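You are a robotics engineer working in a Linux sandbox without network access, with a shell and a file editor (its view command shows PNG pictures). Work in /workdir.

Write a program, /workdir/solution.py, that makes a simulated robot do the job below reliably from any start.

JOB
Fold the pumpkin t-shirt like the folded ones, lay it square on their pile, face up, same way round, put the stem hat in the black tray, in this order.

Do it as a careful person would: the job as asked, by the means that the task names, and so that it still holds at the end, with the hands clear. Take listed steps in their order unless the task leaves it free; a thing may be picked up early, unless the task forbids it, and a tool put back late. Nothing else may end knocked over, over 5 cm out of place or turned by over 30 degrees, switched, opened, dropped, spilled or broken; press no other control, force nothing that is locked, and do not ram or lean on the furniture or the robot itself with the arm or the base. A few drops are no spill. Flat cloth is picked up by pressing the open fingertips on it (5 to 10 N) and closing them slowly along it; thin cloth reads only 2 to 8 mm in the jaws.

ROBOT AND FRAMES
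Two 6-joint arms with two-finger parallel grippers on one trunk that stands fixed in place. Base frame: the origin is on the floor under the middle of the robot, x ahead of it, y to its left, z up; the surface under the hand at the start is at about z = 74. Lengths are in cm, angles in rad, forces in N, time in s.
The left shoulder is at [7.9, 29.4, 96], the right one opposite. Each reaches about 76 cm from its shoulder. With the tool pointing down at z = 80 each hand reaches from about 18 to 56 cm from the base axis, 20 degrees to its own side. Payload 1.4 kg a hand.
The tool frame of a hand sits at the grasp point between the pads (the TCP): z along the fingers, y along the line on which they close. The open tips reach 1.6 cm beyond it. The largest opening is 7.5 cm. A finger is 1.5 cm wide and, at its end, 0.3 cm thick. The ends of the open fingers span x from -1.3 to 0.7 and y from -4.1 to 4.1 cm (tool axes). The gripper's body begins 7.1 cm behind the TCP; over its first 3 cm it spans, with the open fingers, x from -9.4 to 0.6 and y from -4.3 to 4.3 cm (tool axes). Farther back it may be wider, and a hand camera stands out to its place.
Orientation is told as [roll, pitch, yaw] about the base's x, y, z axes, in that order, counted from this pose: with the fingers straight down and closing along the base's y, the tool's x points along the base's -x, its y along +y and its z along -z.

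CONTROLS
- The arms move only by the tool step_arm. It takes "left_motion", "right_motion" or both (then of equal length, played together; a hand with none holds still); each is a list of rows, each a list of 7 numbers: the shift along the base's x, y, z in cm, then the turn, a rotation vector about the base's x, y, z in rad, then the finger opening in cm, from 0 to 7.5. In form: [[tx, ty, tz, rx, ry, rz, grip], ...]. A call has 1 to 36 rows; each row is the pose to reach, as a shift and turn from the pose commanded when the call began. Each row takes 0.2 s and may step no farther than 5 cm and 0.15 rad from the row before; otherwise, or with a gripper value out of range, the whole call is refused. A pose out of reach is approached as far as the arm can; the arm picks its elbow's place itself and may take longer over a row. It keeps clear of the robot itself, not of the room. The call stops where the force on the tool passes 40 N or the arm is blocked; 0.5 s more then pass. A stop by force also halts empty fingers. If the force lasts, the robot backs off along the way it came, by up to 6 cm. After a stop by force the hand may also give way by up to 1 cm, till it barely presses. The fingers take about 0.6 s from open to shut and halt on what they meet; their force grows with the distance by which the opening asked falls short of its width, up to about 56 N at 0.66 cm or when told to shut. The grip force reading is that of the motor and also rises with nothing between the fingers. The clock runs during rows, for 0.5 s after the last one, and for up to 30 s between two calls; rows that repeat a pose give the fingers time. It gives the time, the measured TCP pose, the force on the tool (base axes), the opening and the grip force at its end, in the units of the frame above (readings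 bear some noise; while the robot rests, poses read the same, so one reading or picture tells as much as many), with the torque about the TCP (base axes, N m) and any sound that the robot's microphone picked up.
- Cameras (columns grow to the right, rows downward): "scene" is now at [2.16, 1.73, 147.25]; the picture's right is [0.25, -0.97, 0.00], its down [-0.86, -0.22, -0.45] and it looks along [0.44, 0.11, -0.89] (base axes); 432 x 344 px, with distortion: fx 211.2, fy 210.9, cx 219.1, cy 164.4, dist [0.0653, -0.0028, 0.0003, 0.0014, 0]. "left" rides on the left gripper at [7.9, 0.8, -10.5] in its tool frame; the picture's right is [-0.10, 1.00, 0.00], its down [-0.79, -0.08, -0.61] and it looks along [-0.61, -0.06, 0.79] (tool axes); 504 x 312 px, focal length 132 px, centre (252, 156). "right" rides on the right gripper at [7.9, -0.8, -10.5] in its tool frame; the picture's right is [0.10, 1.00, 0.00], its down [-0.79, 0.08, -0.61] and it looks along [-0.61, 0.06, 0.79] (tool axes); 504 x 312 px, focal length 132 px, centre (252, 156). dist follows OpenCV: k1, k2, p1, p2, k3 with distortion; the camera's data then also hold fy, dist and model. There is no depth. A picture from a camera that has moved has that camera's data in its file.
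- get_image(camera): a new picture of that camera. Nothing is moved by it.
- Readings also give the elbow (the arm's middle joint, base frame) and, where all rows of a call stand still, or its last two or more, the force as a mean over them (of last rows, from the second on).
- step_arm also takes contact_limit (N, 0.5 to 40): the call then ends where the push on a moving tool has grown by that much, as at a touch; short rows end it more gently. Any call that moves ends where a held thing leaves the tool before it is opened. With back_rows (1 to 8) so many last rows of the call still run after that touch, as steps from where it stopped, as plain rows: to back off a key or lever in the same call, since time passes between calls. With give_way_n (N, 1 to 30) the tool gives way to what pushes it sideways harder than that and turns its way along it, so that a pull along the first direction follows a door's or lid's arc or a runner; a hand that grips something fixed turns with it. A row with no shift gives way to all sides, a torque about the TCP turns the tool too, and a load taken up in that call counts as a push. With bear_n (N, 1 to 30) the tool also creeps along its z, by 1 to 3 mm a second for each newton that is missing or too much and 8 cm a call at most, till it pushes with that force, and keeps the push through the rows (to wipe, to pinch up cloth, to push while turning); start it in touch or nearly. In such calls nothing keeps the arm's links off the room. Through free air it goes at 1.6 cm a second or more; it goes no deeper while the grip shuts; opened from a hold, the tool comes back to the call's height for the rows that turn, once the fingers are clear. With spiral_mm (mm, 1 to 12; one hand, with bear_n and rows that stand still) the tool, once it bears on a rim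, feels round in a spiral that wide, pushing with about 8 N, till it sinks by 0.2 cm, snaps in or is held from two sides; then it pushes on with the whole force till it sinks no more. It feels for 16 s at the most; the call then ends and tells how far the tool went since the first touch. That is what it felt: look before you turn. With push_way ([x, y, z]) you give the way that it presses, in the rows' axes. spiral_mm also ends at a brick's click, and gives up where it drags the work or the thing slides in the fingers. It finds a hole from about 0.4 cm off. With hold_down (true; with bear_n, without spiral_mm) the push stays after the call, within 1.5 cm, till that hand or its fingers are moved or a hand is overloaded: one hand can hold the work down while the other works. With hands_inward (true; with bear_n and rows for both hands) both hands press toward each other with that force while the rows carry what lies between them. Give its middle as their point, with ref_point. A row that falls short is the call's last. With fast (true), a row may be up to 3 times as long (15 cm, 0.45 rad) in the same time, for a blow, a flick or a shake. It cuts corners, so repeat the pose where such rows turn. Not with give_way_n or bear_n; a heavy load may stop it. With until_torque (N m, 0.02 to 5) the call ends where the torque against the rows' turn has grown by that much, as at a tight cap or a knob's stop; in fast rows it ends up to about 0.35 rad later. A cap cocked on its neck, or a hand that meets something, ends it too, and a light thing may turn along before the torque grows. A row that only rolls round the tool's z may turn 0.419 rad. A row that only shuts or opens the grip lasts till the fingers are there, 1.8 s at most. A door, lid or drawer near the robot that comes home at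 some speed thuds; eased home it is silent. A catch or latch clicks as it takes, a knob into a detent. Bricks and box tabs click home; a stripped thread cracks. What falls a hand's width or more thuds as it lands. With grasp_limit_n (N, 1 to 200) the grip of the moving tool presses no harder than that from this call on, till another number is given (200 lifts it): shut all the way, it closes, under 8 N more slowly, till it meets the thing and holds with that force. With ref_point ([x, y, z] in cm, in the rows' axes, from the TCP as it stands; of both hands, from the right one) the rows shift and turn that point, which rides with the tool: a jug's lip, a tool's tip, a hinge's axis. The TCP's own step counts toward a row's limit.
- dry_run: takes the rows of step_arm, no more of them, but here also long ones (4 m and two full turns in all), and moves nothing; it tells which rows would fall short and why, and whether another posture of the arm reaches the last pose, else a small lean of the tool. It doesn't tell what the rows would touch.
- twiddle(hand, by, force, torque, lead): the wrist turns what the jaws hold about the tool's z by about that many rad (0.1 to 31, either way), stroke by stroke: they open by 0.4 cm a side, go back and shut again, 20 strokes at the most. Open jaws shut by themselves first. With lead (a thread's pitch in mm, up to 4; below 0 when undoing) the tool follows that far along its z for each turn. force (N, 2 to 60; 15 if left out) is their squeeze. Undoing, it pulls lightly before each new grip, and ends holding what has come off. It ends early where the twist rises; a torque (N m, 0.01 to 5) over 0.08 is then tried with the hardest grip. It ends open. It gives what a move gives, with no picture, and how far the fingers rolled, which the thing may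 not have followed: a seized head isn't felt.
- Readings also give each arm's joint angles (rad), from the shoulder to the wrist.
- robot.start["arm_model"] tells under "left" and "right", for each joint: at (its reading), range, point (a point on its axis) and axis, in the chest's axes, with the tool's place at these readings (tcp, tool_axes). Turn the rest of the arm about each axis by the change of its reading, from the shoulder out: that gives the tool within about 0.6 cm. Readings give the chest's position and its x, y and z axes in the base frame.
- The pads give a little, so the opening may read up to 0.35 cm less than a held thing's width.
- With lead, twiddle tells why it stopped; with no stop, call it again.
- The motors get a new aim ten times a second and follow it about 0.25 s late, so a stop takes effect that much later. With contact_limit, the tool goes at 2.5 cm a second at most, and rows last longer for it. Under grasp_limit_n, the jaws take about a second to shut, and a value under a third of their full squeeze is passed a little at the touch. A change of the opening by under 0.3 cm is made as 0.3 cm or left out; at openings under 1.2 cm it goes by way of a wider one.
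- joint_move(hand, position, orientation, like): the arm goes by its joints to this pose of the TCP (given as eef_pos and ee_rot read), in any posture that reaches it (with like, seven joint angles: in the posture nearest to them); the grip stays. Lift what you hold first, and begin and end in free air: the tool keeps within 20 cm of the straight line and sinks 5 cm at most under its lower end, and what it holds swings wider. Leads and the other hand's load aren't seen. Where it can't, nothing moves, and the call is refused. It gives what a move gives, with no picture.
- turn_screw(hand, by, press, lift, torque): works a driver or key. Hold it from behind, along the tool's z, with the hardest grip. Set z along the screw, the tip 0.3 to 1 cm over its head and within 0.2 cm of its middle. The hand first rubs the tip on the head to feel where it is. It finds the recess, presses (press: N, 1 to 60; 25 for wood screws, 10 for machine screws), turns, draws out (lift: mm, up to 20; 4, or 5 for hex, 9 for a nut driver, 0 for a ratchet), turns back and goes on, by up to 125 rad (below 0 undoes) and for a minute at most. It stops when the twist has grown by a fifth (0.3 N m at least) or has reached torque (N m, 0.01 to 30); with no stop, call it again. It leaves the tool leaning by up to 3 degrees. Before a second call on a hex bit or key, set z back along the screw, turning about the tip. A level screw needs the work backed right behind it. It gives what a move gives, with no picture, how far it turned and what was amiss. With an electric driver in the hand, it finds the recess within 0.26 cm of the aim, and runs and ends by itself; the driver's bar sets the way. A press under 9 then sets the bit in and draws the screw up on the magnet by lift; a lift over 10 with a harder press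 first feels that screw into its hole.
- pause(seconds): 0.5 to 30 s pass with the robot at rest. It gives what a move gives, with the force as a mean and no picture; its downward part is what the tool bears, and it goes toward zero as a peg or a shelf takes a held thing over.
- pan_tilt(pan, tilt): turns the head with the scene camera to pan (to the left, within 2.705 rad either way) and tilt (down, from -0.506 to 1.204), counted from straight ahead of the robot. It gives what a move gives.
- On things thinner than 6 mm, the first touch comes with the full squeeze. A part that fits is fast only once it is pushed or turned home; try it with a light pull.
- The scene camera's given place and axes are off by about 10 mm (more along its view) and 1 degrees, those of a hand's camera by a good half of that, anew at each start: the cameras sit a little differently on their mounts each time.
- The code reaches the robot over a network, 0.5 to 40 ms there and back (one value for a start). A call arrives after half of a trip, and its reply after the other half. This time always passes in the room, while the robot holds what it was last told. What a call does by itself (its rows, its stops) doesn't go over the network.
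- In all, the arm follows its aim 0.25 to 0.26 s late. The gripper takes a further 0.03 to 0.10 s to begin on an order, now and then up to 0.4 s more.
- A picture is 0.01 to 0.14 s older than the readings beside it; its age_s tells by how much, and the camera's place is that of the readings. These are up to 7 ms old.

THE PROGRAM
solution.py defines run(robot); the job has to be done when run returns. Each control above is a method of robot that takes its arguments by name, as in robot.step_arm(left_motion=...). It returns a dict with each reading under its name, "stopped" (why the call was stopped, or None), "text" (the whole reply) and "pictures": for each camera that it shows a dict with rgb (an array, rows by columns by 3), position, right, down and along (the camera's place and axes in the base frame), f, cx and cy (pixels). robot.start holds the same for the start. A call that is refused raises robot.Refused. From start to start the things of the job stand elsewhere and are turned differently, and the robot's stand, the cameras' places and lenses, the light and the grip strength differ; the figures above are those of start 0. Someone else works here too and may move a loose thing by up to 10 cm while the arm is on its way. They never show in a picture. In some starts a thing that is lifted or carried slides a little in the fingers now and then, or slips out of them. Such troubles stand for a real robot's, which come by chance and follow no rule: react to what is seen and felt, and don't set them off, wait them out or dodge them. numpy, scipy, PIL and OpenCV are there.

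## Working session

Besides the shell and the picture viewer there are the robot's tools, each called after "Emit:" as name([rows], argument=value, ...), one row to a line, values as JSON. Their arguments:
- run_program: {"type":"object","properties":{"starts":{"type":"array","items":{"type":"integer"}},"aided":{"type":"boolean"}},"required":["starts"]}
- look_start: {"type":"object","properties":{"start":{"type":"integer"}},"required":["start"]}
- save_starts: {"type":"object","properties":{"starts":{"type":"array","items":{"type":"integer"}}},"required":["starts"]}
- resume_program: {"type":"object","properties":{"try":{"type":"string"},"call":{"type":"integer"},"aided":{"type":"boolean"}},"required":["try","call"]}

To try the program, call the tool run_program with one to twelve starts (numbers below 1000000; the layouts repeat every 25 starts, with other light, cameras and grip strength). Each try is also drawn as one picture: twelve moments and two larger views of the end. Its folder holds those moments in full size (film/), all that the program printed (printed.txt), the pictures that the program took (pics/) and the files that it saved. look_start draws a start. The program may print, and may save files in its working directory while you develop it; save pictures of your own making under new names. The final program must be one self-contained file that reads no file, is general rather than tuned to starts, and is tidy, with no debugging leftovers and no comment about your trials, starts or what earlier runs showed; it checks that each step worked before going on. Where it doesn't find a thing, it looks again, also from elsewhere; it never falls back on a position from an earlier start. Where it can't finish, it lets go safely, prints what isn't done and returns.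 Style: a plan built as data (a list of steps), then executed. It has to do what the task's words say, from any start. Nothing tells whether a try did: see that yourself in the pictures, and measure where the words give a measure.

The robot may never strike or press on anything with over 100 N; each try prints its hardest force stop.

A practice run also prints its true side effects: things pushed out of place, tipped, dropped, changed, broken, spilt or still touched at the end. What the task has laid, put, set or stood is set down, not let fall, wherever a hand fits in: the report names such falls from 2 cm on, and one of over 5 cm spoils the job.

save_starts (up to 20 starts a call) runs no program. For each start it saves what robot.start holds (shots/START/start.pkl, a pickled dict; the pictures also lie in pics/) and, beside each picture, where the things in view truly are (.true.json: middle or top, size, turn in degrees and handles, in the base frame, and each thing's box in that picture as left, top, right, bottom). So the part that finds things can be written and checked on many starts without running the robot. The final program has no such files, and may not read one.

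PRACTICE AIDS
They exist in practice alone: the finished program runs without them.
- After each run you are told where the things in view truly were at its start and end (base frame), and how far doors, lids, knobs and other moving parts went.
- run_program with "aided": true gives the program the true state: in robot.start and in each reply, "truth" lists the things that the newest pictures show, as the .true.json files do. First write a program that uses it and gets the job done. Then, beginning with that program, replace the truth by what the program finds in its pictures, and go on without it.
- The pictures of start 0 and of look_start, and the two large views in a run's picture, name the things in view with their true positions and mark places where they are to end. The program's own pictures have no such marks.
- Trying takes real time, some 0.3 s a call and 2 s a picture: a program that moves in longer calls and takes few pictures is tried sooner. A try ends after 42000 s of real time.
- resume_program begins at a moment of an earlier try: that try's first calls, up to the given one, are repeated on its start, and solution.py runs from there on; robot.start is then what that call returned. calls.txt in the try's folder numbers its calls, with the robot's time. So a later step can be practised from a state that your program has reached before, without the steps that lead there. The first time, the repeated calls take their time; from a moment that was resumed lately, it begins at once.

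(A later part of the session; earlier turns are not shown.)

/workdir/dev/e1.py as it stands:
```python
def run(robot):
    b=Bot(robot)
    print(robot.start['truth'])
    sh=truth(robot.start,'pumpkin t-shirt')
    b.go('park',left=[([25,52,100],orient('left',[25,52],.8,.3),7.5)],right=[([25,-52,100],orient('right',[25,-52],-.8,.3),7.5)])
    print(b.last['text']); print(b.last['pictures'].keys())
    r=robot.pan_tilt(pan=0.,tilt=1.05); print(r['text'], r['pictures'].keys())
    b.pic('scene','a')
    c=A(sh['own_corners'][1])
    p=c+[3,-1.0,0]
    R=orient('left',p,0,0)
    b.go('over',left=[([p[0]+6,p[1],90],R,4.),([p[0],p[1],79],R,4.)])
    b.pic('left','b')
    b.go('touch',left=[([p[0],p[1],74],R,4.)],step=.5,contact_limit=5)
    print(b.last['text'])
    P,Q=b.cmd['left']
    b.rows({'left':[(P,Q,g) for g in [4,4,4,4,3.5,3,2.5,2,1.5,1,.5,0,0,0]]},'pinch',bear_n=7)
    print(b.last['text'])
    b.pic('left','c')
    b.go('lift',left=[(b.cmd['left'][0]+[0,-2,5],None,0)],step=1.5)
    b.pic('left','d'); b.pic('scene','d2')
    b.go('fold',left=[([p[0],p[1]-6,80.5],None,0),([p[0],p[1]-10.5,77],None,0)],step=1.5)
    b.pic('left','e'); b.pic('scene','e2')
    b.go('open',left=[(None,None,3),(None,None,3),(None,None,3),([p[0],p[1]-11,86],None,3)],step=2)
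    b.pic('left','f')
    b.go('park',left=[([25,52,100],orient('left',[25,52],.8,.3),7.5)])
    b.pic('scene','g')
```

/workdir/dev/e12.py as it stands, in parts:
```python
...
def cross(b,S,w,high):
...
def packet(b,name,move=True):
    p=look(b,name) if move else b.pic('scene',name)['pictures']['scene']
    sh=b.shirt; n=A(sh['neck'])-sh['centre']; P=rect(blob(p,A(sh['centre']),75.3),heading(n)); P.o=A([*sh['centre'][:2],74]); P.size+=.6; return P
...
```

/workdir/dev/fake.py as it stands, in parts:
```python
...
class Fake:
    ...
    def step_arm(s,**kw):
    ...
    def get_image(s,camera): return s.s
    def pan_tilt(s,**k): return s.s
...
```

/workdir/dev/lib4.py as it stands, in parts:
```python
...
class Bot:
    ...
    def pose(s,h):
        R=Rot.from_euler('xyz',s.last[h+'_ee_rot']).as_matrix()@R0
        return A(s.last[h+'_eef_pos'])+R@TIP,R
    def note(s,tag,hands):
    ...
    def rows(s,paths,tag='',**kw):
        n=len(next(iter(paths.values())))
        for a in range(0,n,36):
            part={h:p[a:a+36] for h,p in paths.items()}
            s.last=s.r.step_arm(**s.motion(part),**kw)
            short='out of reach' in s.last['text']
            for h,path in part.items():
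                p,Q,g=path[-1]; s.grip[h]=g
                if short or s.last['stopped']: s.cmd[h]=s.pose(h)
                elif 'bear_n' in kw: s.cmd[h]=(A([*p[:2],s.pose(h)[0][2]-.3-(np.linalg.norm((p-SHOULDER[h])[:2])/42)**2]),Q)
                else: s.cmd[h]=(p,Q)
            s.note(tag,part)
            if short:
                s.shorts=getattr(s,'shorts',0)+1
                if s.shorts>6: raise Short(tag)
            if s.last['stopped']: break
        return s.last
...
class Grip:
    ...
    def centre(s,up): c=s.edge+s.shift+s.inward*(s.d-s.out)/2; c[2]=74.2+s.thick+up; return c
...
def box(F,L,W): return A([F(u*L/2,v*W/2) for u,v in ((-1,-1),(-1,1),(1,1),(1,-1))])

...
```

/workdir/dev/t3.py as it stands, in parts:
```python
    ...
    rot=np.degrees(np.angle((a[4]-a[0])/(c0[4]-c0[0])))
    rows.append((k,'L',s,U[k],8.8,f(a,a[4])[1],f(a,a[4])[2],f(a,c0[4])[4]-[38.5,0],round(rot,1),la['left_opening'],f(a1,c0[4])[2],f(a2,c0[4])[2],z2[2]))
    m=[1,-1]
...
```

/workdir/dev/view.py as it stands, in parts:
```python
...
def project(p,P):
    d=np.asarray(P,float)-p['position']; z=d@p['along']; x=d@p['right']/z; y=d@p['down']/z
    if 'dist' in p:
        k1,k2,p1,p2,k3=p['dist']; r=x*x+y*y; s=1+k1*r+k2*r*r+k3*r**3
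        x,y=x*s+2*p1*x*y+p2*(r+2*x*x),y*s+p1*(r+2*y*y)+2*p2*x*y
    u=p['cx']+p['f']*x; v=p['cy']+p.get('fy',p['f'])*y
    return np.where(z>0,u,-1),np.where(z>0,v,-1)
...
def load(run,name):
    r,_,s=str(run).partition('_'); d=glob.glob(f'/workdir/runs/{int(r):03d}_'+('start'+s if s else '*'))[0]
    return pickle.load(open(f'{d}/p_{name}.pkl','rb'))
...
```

View /workdir/v/o.png

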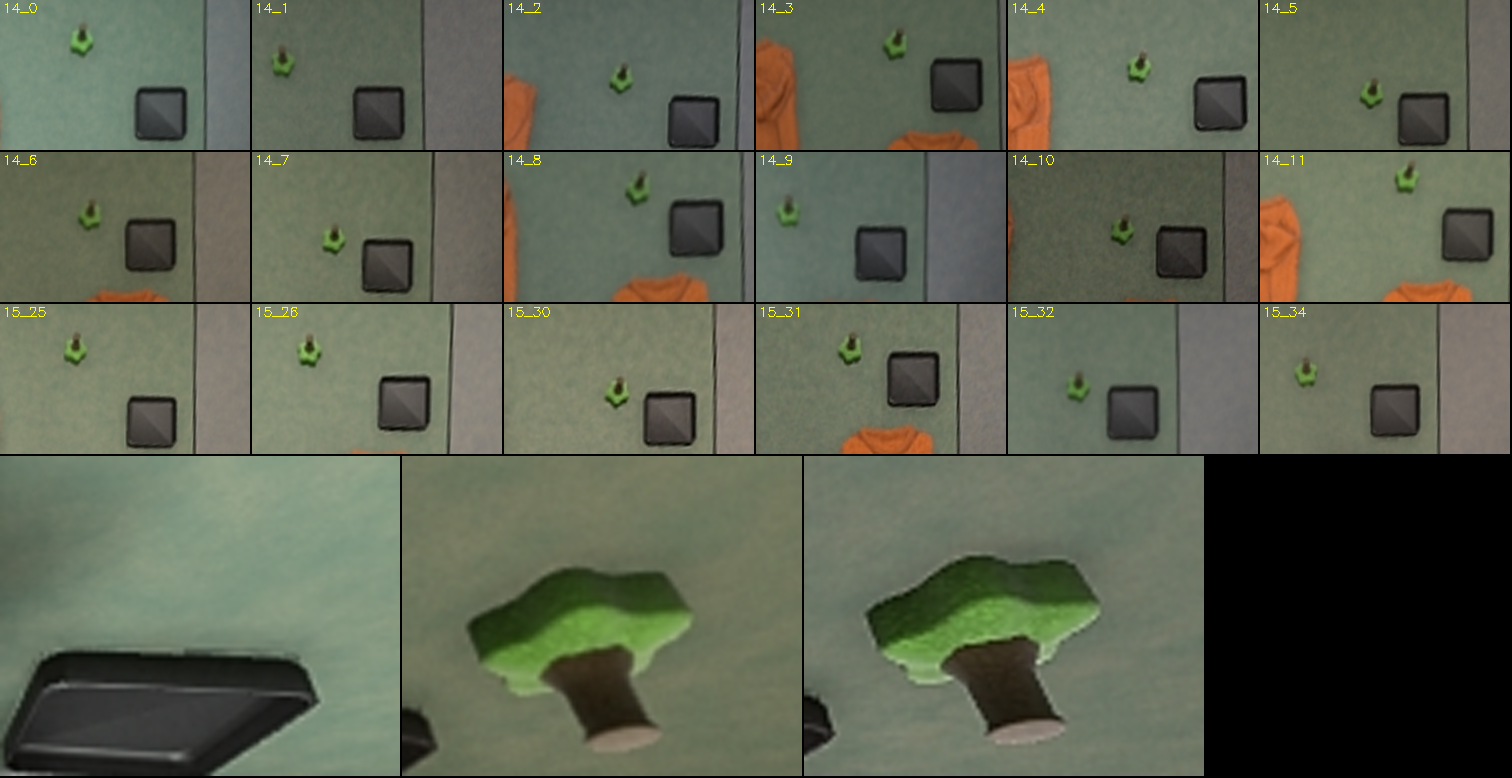

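```bash
cd /workdir/dev; cat > p1.py <<'E'
"""Fold the pumpkin t-shirt, lay it on the pile of folded ones, put the stem hat in the tray.

The shirt lies face down with its hem toward the robot. Its sides are folded in by the sleeve tips
and its hem is folded up to the collar. The packet is turned round on the table, taken by its open
end and laid over onto the pile, where it comes to lie face up with the collar away from the robot.

The scene camera tells where things are; the hand cameras guide the last centimetres.
Lengths are in cm and headings in degrees, in the base frame. A hand's pose is that of its tips.
"""
from collections import namedtuple
from dataclasses import dataclass, field

import cv2
import numpy as np
from scipy.optimize import least_squares
from scipy.spatial.transform import Rotation

UP = np.array([0, 0, 1.0])
LEVEL = np.array([1, 1, 0.0])
SIDES = {"left": 1, "right": -1}

# The robot.
SHOULDER = {"left": np.array([6, 30, 96.0]), "right": np.array([6, -30, 96.0])}
UPPER_ARM, FOREARM, WRIST_LINK = 26.4, 25.2, 7.35
POINTING_DOWN = np.diag([-1, 1, -1.0])
TIP = np.array([0, 0, 1.6])                 # from the TCP, in tool axes
WRIST = np.array([-4.24, 0, -18.35])        # from the tips, in tool axes
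CAMERA_CORNER = np.array([9.6, 0, -10.8])   # from the tips, in tool axes
PLATE_EDGE, PLATE_TOP = 16.0, 85.5          # the plate on which the arms stand
PAIR_LEAN, PAIR_GAP = 25, 12.6              # what hands side by side need to clear each other
HEAD_VIEWS = [(0.15, 1.05), (0.15, 0.9), (0.45, 1.1), (-0.2, 1.05)]

# The things. The shirt's outline is given as (u from the hem, v from the middle).
TABLE = 74.0
HEM_CORNER, SLEEVE_TIP, NECK_POINT, NAPE = (0, 15.05), (30.6, 23), (39.7, 5.1), (38.5, 0)
OPEN_SIDE = [HEM_CORNER, (22.7, 15), (22.3, 18.8), SLEEVE_TIP, (35, 16), NECK_POINT]
PILE_HEIGHT, LAID_HEIGHT = 4.1, 6.5
TRAY_SIZE, TRAY_HEIGHT, TRAY_FLOOR = 10.0, 1.8, 0.4
HAT_BRIM, HAT_STEM = 1.0, 3.9               # heights of the leaves and of the grip on the stem


class Trouble(Exception):
    """A step did not go as planned."""


# ---------------------------------------------------------------- geometry

def vec(*values):
    return np.array(values, float)


def unit(v):
    return v / np.linalg.norm(v)


def wrap(deg):
    return (deg + 180) % 360 - 180


def direction(deg):
    return vec(np.cos(np.radians(deg)), np.sin(np.radians(deg)), 0)


def heading(v):
    return np.degrees(np.arctan2(v[1], v[0]))


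def at_height(point, z):
    return vec(point[0], point[1], z)


def distance(a, b):
    """Distance along the table."""
    return np.hypot(a[0] - b[0], a[1] - b[1])


def rotation(rotvec):
    return Rotation.from_rotvec(rotvec).as_matrix()


def blend(first, last, share):
    """The orientation that lies the given share of the way between two others."""
    return rotation(Rotation.from_matrix(last @ first.T).as_rotvec() * share) @ first


def leaned(axes, toward, deg):
    """The tool's axes after its body has leaned over toward a level direction."""
    return rotation(np.cross(UP, toward) * np.radians(deg)) @ axes


def upright(yaw):
    return rotation(UP * np.radians(yaw)) @ POINTING_DOWN


class Frame:
    """A place and heading on the table: u runs along the heading, v to its left."""

    def __init__(self, origin, deg):
        self.origin, self.deg = at_height(origin, TABLE), wrap(deg)
        self.u, self.v = direction(deg), direction(deg + 90)

    def at(self, u, v, z=0.0):
        return self.origin + u * self.u + v * self.v + z * UP

    def local(self, points):
        offset = np.asarray(points)[..., :2] - self.origin[:2]
        return offset @ self.u[:2], offset @ self.v[:2]

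    def polygon(self, corners):
        return np.array([self.at(u, v) for u, v in corners])

    def shifted(self, by):
        return Frame(self.origin + by, self.deg)


# ---------------------------------------------------------------- the arms

def posture(hand, tip, axes):
    """Reach to spare (cm), wrist pitch and wrist roll (rad) of an arm with its tool so placed."""
    wrist = tip + axes @ WRIST - SHOULDER[hand]
    out = unit(wrist * LEVEL)
    across = np.cross(UP, out)
    along = axes[:, 2]
    link = unit(along - (along @ across) * across)
    span = vec(wrist @ out - 2, wrist[2]) - WRIST_LINK * vec(link @ out, link[2])
    length = np.linalg.norm(span)
    bend = np.arccos(np.clip((length**2 + FOREARM**2 - UPPER_ARM**2) / (2 * length * FOREARM), -1, 1))
    pitch = np.arctan2(span[1], span[0]) - bend - np.arctan2(link[2], link @ out) - 0.25
    normal = np.cross(across, link)
    roll = np.arctan2(axes[:, 0] @ np.cross(normal, along), axes[:, 0] @ normal)
    return UPPER_ARM + FOREARM - length, pitch, roll


def reaches(hand, tip, axes, spare=2.5):
    slack, pitch, roll = posture(hand, tip, axes)
    return slack > spare and pitch < 1.3 and abs(roll) < 1.9


def least_lean(hand, tip, yaw, toward=None, spare=3.0):
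    """The most upright tool axes that reach a place, leaning toward the shoulder or as told."""
    if toward is None:
        toward = unit((SHOULDER[hand] - tip) * LEVEL)
    for deg in range(60):
        axes = leaned(upright(yaw), toward, deg)
        if reaches(hand, tip, axes, spare):
            return axes
    raise Trouble(f"the {hand} hand does not reach {np.round(tip)}")


def within_joints(hand, tip, axes):
    """The given axes, leaned and rolled no more than the joints' ranges make necessary."""
    back = unit((SHOULDER[hand] - tip) * LEVEL)
    for _ in range(150):
        slack, pitch, roll = posture(hand, tip, axes)
        if slack < 1.8 or pitch > 1.52:
            axes = leaned(axes, back, 0.5)
        elif abs(roll) > 2.0:
            axes = axes @ rotation(UP * np.sign(roll) * 0.01)
        else:
            break
    return axes


def paired(hand, tip, deg, pitch=0.0):
    """Tool axes for work side by side: closing along a heading, leaning apart, pitched forward."""
    side = SIDES[hand]
    for lean in range(PAIR_LEAN, PAIR_LEAN + 11):
        axes = leaned(upright(deg - 90 * side), direction(deg + 90 * side), lean)
        axes = leaned(axes, direction(deg), pitch)
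        if posture(hand, tip, axes)[0] > 2.5:
            break
    return axes


Pose = namedtuple("Pose", "tip axes grip", defaults=(None, None, None))

ASIDE = {"left": Pose(vec(36, 42, 88), leaned(upright(20), direction(153), 11), 3),
         "right": Pose(vec(32, -24, 90), leaned(upright(45), direction(-90), 20), 3)}
PARKED = {"left": Pose(vec(24, 50, 98), leaned(upright(45), direction(-135), 17), 4),
          "right": Pose(vec(24, -45, 98), leaned(upright(-30), direction(140), 16), 4)}


class Arms:
    """Moves the hands along ways of poses. What a pose leaves open stays as it is."""

    def __init__(self, robot):
        self.robot, self.reply = robot, robot.start
        self.aim = {hand: self.pose(hand) for hand in SIDES}

    def pose(self, hand):
        axes = Rotation.from_euler("xyz", self.reply[hand + "_ee_rot"]).as_matrix() @ POINTING_DOWN
        tip = np.array(self.reply[hand + "_eef_pos"]) + axes @ TIP
        return Pose(tip, axes, float(np.clip(self.reply[hand + "_opening"], 0, 7.5)))

    def lag(self, hand):
        """How far the aim lies beyond the place that the soft arm has got to."""
        return self.aim[hand].tip - self.pose(hand).tip

    def holds(self, hand, least=0.09):
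        return self.aim[hand].grip == 0 and self.pose(hand).grip > least

    def move(self, ways, step=4.8, turn=0.145, **options):
        rows = [{hand: self.aim[hand] for hand in ways}]
        for poses in zip(*ways.values()):
            goal = {hand: Pose(*(old if new is None else new for new, old in zip(pose, rows[-1][hand])))
                    for hand, pose in zip(ways, poses)}
            for row in self._divide(rows[-1], self._reachable(goal), step, turn):
                rows += self._divide(rows[-1], self._reachable(row), 4.9, 0.148)
        self.play({hand: [row[hand] for row in rows[1:]] for hand in ways}, **options)

    def play(self, paths, **options):
        """Send rows as they are, in as many calls as it takes."""
        for first in range(0, len(next(iter(paths.values()))), 36):
            part = {hand: path[first:first + 36] for hand, path in paths.items()}
            motions = {hand + "_motion": [self._row(hand, pose) for pose in path]
                       for hand, path in part.items()}
            self.reply = self.robot.step_arm(**motions, **options)
            stopped = self.reply["stopped"]
            for hand, path in part.items():
                self._note_aim(hand, path[-1], "bear_n" in options)
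            if stopped and "contact_limit" in options:
                return
            if stopped:
                raise Trouble(stopped)

    def bear(self, paths, force):
        self.play(paths, bear_n=force, push_way=[0, 0, -1])

    def press(self, hands, force):
        self.bear({hand: [self.aim[hand]] * 8 for hand in hands}, force)

    def _note_aim(self, hand, goal, bearing):
        reached = self.pose(hand)
        if self.reply["stopped"] or "out of reach" in self.reply["text"]:
            goal = reached._replace(grip=goal.grip)
        elif bearing:
            give = 0.3 + (distance(goal.tip, SHOULDER[hand]) / 42) ** 2
            goal = goal._replace(tip=at_height(goal.tip, reached.tip[2] - give))
        self.aim[hand] = goal

    def _row(self, hand, pose):
        start = self.aim[hand]
        shift = (pose.tip - pose.axes @ TIP) - (start.tip - start.axes @ TIP)
        turn = Rotation.from_matrix(pose.axes @ start.axes.T).as_rotvec()
        return [float(x) for x in (*shift, *turn, pose.grip)]

    @staticmethod
    def _reachable(row):
        return {hand: pose._replace(axes=within_joints(hand, pose.tip, pose.axes))
                for hand, pose in row.items()}

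    @staticmethod
    def _divide(first, last, step, turn):
        count = 1
        for hand, a in first.items():
            b = last[hand]
            count = max(count, np.linalg.norm(b.tip - a.tip) / step,
                        np.linalg.norm(b.tip - a.tip - (b.axes - a.axes) @ TIP) / 4.9,
                        Rotation.from_matrix(b.axes @ a.axes.T).magnitude() / turn)
        return [{hand: Pose(a.tip + (last[hand].tip - a.tip) * share,
                            blend(a.axes, last[hand].axes, share),
                            a.grip + (last[hand].grip - a.grip) * share) for hand, a in first.items()}
                for share in np.linspace(0, 1, int(np.ceil(count)) + 1)[1:]]

    def rise(self, hands, z=86.0):
        low = [hand for hand in hands if self.aim[hand].tip[2] < z - 0.5]
        if low:
            self.move({hand: [Pose(at_height(self.aim[hand].tip, z))] for hand in low})

    def park(self, hands=tuple(SIDES)):
        """Take the hands out of the scene camera's view."""
        away = [hand for hand in hands if np.linalg.norm(self.aim[hand].tip - PARKED[hand].tip) > 3]
        if away:
            self.rise(away)
            self.move({hand: [ASIDE[hand], PARKED[hand]] for hand in away})

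    def come(self, goals):
        """Bring hands from wherever they are to poses in free air over the table."""
        parked = {hand: np.linalg.norm(self.aim[hand].tip - PARKED[hand].tip) < 3 for hand in goals}
        self.rise(goals, 82.0)
        self.move({hand: [ASIDE[hand] if parked[hand] else Pose(), goal] for hand, goal in goals.items()})


# ---------------------------------------------------------------- pictures

GRID = 0.25


def project(picture, points):
    """Columns and rows at which points show."""
    offset = np.asarray(points, float) - picture["position"]
    depth = offset @ picture["along"]
    x, y = (offset @ picture[axis] / np.maximum(depth, 1e-3) for axis in ("right", "down"))
    if "dist" in picture:
        k1, k2, p1, p2, k3 = picture["dist"]
        r = np.minimum(x * x + y * y, 4)
        scale = 1 + k1 * r + k2 * r**2 + k3 * r**3
        x, y = (x * scale + 2 * p1 * x * y + p2 * (r + 2 * x * x),
                y * scale + p1 * (r + 2 * y * y) + 2 * p2 * x * y)
    return (np.where(depth > 0, picture["cx"] + picture["f"] * x, -9),
            np.where(depth > 0, picture["cy"] + picture.get("fy", picture["f"]) * y, -9))


class TopView:
    """A picture redrawn as a map of the level plane at height z. What it doesn't show is black."""

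    def __init__(self, picture, z, centre=(44, 4), half=(32, 52), grid=GRID):
        self.z, self.grid, self.corner = z, grid, vec(*centre[:2]) - half
        counts = np.round(2 * np.ones(2) * half / grid).astype(int) + 1
        x, y = np.meshgrid(*(low + np.arange(n) * grid for low, n in zip(self.corner, counts)))
        self.points = np.stack([x, y, np.full_like(x, z)], -1)
        columns, rows = (np.clip(a, -9, 9999).astype("f4") for a in project(picture, self.points))
        self.rgb = cv2.remap(picture["rgb"].astype("f4"), columns, rows, cv2.INTER_LINEAR)
        self.shown = self.rgb.max(-1) > 3

    def redness(self):
        return (self.rgb[..., 0] - self.rgb[..., 1]) / (self.rgb.sum(-1) + 12)

    def orange(self):
        return self.redness() > 0.11

    def mat_colour(self):
        return np.median(self.rgb[self.shown & ~self.orange()], axis=0)

    def leaf_green(self):
        red, green, blue = np.moveaxis(self.rgb / self.mat_colour(), -1, 0)
        return (green > 1.35 * blue + 0.05) & (green > 1.1 * red)

    def darkness(self):
        return 1 - self.rgb[..., 1] / self.mat_colour()[1]

    def patches(self, mask, least_area, trim=3):
        """The connected parts of a mask, with their holes filled and thin lines left out."""
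        filled = np.zeros(mask.shape, "u1")
        cv2.drawContours(filled, self._contours(mask.astype("u1")), -1, 1, cv2.FILLED)
        filled = cv2.morphologyEx(filled, cv2.MORPH_OPEN, np.ones((trim, trim)))
        found = []
        for contour in self._contours(filled):
            if cv2.contourArea(contour) * self.grid**2 > least_area:
                inside = cv2.drawContours(np.zeros_like(filled), [contour], -1, 1, cv2.FILLED) > 0
                outline = self.points[contour[:, 0, 1], contour[:, 0, 0]]
                found.append(Patch(self.points[inside], outline, self.points[inside & ~mask], self.grid))
        return found

    @staticmethod
    def _contours(mask):
        return cv2.findContours(mask, cv2.RETR_EXTERNAL, cv2.CHAIN_APPROX_NONE)[0]


class Patch:
    """A region of a top view: its points, its outline and the points of its holes."""

    def __init__(self, points, outline, holes, grid):
        self.points, self.outline, self.holes = points, outline, holes
        self.area, self.centre = len(points) * grid**2, points.mean(0)
        self.frame = self.length = self.width = self.fill = None

    def boxed(self, deg):
        """Fit the smallest rectangle whose length runs within 40 degrees of a heading."""
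        boxes = []
        for angle in deg + np.arange(-40, 40.5, 1.0):
            low, high = np.percentile(Frame(self.centre, angle).local(self.points[::3]), [2, 98], axis=1)
            boxes.append((np.prod(high - low), angle, (low + high) / 2, (high - low) / 0.96))
        _, angle, middle, (self.length, self.width) = min(boxes, key=lambda box: box[0])
        self.frame = Frame(Frame(self.centre, angle).at(*middle), angle)
        self.fill = self.area / (self.length * self.width)
        return self


def nearest(patches, point):
    return min(patches, key=lambda patch: distance(patch.centre, point), default=None)


def shirt_outline(folded=(), half_width=9.0):
    """The shirt's outline with the given sides (+1 left, -1 right) folded in."""
    folded_side = [(0, half_width), (37.9, half_width), NECK_POINT]
    left, right = ([(u, side * v) for u, v in (folded_side if side in folded else OPEN_SIDE)]
                   for side in (1, -1))
    return np.array(left + [NAPE] + right[::-1])


def fit_outline(picture, patch, corners, guess):
    """The frame in which an outline fits a patch best, and the share of the patch's edge it meets."""
    eye = picture["position"]
    hidden = eye[0] + (PLATE_EDGE - eye[0]) * (eye[2] - TABLE) / (eye[2] - PLATE_TOP)
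    points = patch.outline[patch.outline[:, 0] > hidden + 2.5][::2]
    edges = np.roll(corners, -1, 0) - corners

    def gaps(x):
        offset = np.stack(Frame(x[:2], x[2]).local(points), 1)[:, None] - corners
        share = np.clip((offset * edges).sum(-1) / (edges**2).sum(-1), 0, 1)
        return np.linalg.norm(offset - share[..., None] * edges, axis=-1).min(1)

    x = vec(*guess.origin[:2], guess.deg)
    for scale in (3.0, 0.7):
        x = least_squares(gaps, x, loss="cauchy", f_scale=scale).x
    return Frame(x[:2], x[2]), np.mean(gaps(x) < 1.5)


def cloth_patches(picture, z):
    view = TopView(picture, TABLE + z)
    return view.patches(view.orange(), 150)


def find_spread_shirt(picture):
    for patch in cloth_patches(picture, 0.3):
        if patch.area > 900:
            guesses = (Frame(patch.centre - 20.5 * direction(deg), deg) for deg in (0, -20, 20))
            frame, share = max((fit_outline(picture, patch, shirt_outline(), guess) for guess in guesses),
                               key=lambda fit: fit[1])
            if share > 0.75:
                return frame, patch
    return None


def find_pile(picture, near):
    """The folded shirts: a filled rectangle of cloth with the dark face printed on it."""
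    boxes = [patch.boxed(0) for patch in cloth_patches(picture, PILE_HEIGHT) if patch.area < 500]
    return nearest([box for box in boxes if 15 < box.width < 23 and 15 < box.length < 25
                    and box.fill > 0.88 and len(box.holes) * GRID**2 > 10], near)


def find_tray(picture, near):
    view = TopView(picture, TABLE + TRAY_HEIGHT / 2)
    dark = (view.darkness() > 0.4) & view.shown & ~view.orange()
    boxes = [patch.boxed(0) for patch in view.patches(dark, 60, trim=9) if patch.area < 160]
    tray = nearest([box for box in boxes if box.fill > 0.9 and abs(box.length - TRAY_SIZE) < 2.5
                    and abs(box.width - TRAY_SIZE) < 2.5], near)
    return tray and tray.frame


def find_hat(picture, near, within=None):
    """The middle of the hat's leaves, on the table."""
    area = {"centre": near, "half": within, "grid": 0.1} if within else {"grid": 0.2}
    view = TopView(picture, TABLE + HAT_BRIM, **area)
    hats = []
    for patch in view.patches(view.leaf_green(), 4):
        middle, radius = cv2.minEnclosingCircle(patch.outline[:, :2].astype("f4"))
        if 1.5 < radius < 4:
            hats.append(at_height(middle, TABLE))
    return min(hats, key=lambda hat: distance(hat, near), default=None)


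def match(picture, outline, around, levels, evidence=None, size=4.0, search=3.5):
    """The shift that fits an upright prism best to a picture, judged near one point, and how well."""
    grid = 0.1
    view = TopView(picture, np.mean(levels), around, size, grid)
    weight = evidence(view) if evidence else (view.redness() - 0.11) / 0.1 * (view.rgb.max(-1) > 25)
    weight = (np.clip(weight, -1, 1) * view.shown).astype("f4")
    margin = int(round(search / grid))
    shape = np.zeros(np.add(weight.shape, 2 * margin), "u1")
    eye = picture["position"]
    for z in np.linspace(*levels, 4):
        seen = eye[:2] + (outline[:, :2] - eye[:2]) * (eye[2] - view.z) / (eye[2] - z)
        cv2.fillPoly(shape, [np.round(((seen - view.corner) / grid + margin) * 16).astype("i4")],
                     255, cv2.LINE_8, 4)
    score = cv2.matchTemplate(shape.astype("f4") / 127.5 - 1, weight, cv2.TM_CCORR)
    score /= np.abs(weight).sum() + 1
    shift_y, shift_x = (margin - np.indices(score.shape)) * grid
    best = np.argmax(score - 0.025 * (shift_x**2 + shift_y**2) / search**2)
    return vec(shift_x.flat[best], shift_y.flat[best], 0), score.flat[best]


def mount_error(picture, pose):
    """How far a hand camera sits from its given place (tool axes), judged by its own finger tips."""
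    tips = np.array([pose.tip + pose.axes @ vec(0.45, side * (pose.grip / 2 + 0.15), 0) for side in (-1, 1)])
    seen = []
    for column, row in np.stack(project(picture, tips), 1).astype(int):
        window = picture["rgb"][row - 18:row + 20, column - 17:column + 18].max(2).astype("f4")
        window = cv2.resize(window, None, fx=4, fy=4, interpolation=cv2.INTER_CUBIC)
        dark, bright = np.percentile(window[-16:], 8), np.percentile(window[:24], 20)
        labels = cv2.connectedComponents((window < (dark + bright) / 2).astype("u1"))[1]
        if bright < 1.7 * dark or not labels[-1].any():
            return None
        rows, columns = np.nonzero(labels == np.bincount(labels[-1][labels[-1] > 0]).argmax())
        if rows.min() < 8:
            return None
        seen.append([column - 17.5 + (columns[rows < rows.min() + 6].mean() + 0.5) / 4,
                     row - 18.5 + (rows.min() + 2.5) / 4])

    def misses(error):
        moved = {**picture, "position": picture["position"] + pose.axes @ error}
        return (np.stack(project(moved, tips), 1) - seen).ravel()

    fit = least_squares(misses, np.zeros(3))
    return fit.x if np.abs(fit.fun).max() < 4 else None


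class Eyes:
    def __init__(self, robot, arms):
        self.robot, self.arms = robot, arms
        self.head = None
        self.mount = {hand: np.zeros(3) for hand in SIDES}

    def picture(self, camera):
        return self.robot.get_image(camera=camera)["pictures"][camera]

    def find(self, name, finder):
        """Look for a thing with the hands out of the way, from other head poses too if need be."""
        self.arms.park()
        for view in HEAD_VIEWS:
            if view != self.head:
                self.robot.pan_tilt(pan=view[0], tilt=view[1])
                self.head = view
            found = finder(self.picture("scene"))
            if found is not None:
                return found
        raise Trouble(f"the {name} is not to be seen")

    def from_hand(self, hand):
        """A hand camera's picture, with its mount corrected and the fingers blacked out."""
        picture, pose = self.picture(hand), self.arms.pose(hand)
        picture = {**picture, "position": picture["position"] + pose.axes @ self.mount[hand],
                   "rgb": picture["rgb"].copy()}
        finger = np.array([(x, y, 0.15) for x in (-1.4, 0.8) for y in (-0.25, 0.6)]
                          + [(x, y, -7) for x in (-2.5, 2.5) for y in (-0.3, 4.5)])
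        for side in (-1, 1):
            corners = pose.tip + ((finger + vec(0, pose.grip / 2, 0)) * vec(1, side, 1)) @ pose.axes.T
            hull = cv2.convexHull(np.stack(project(picture, corners), 1).astype("i4"))
            cv2.fillConvexPoly(picture["rgb"], hull, (0, 0, 0))
        return picture
E
cat > tv.py <<'E'
# offline test of the scene finders on stored pictures
import sys,time,glob,pickle,json
exec(open('p1.py').read())
from view import load
np.set_printoptions(precision=1,suppress=True,linewidth=200)
def T(th,n): return [t for t in th if t['name']==n]
for run in [f'14_{s}' for s in range(12)]+[f'15_{s}' for s in (25,26,30,31,32,34,0,1,5,6,7,9)]:
    p,r,_=load(run,'B'); th=r['truth']; t0=time.time()
    c=np.array(T(th,'pumpkin t-shirt')[0]['centre']); pile=find_pile(p,c); tp=max(T(th,'folded pumpkin t-shirt'),key=lambda t:t['centre'][2])
    tray=find_tray(p,pile.centre); hat=find_hat(p,tray.origin)
    print(run,'pile',pile.frame.origin[:2]-tp['centre'][:2],round(pile.frame.deg-tp['yaw']-90,1),np.array([pile.length,pile.width,pile.fill*100]),'face',np.array(pile.frame.local(pile.holes.mean(0))),len(pile.holes)/16,'| tray',tray.origin[:2]-T(th,'black tray')[0]['centre'][:2],tray.deg,'hat',hat[:2]-T(th,'stem hat')[0]['centre'][:2],round(time.time()-t0,1))
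E
python3 tv.py; ls ../shots
```

```text
0
1
10
11
2
3
4
5
6
7
8
9Traceback (most recent call last):
  File "/workdir/dev/tv.py", line 10, in <module>
    tray=find_tray(p,pile.centre); hat=find_hat(p,tray.origin)
                     ^^^^^^^^^^^
AttributeError: 'NoneType' object has no attribute 'centre'
```

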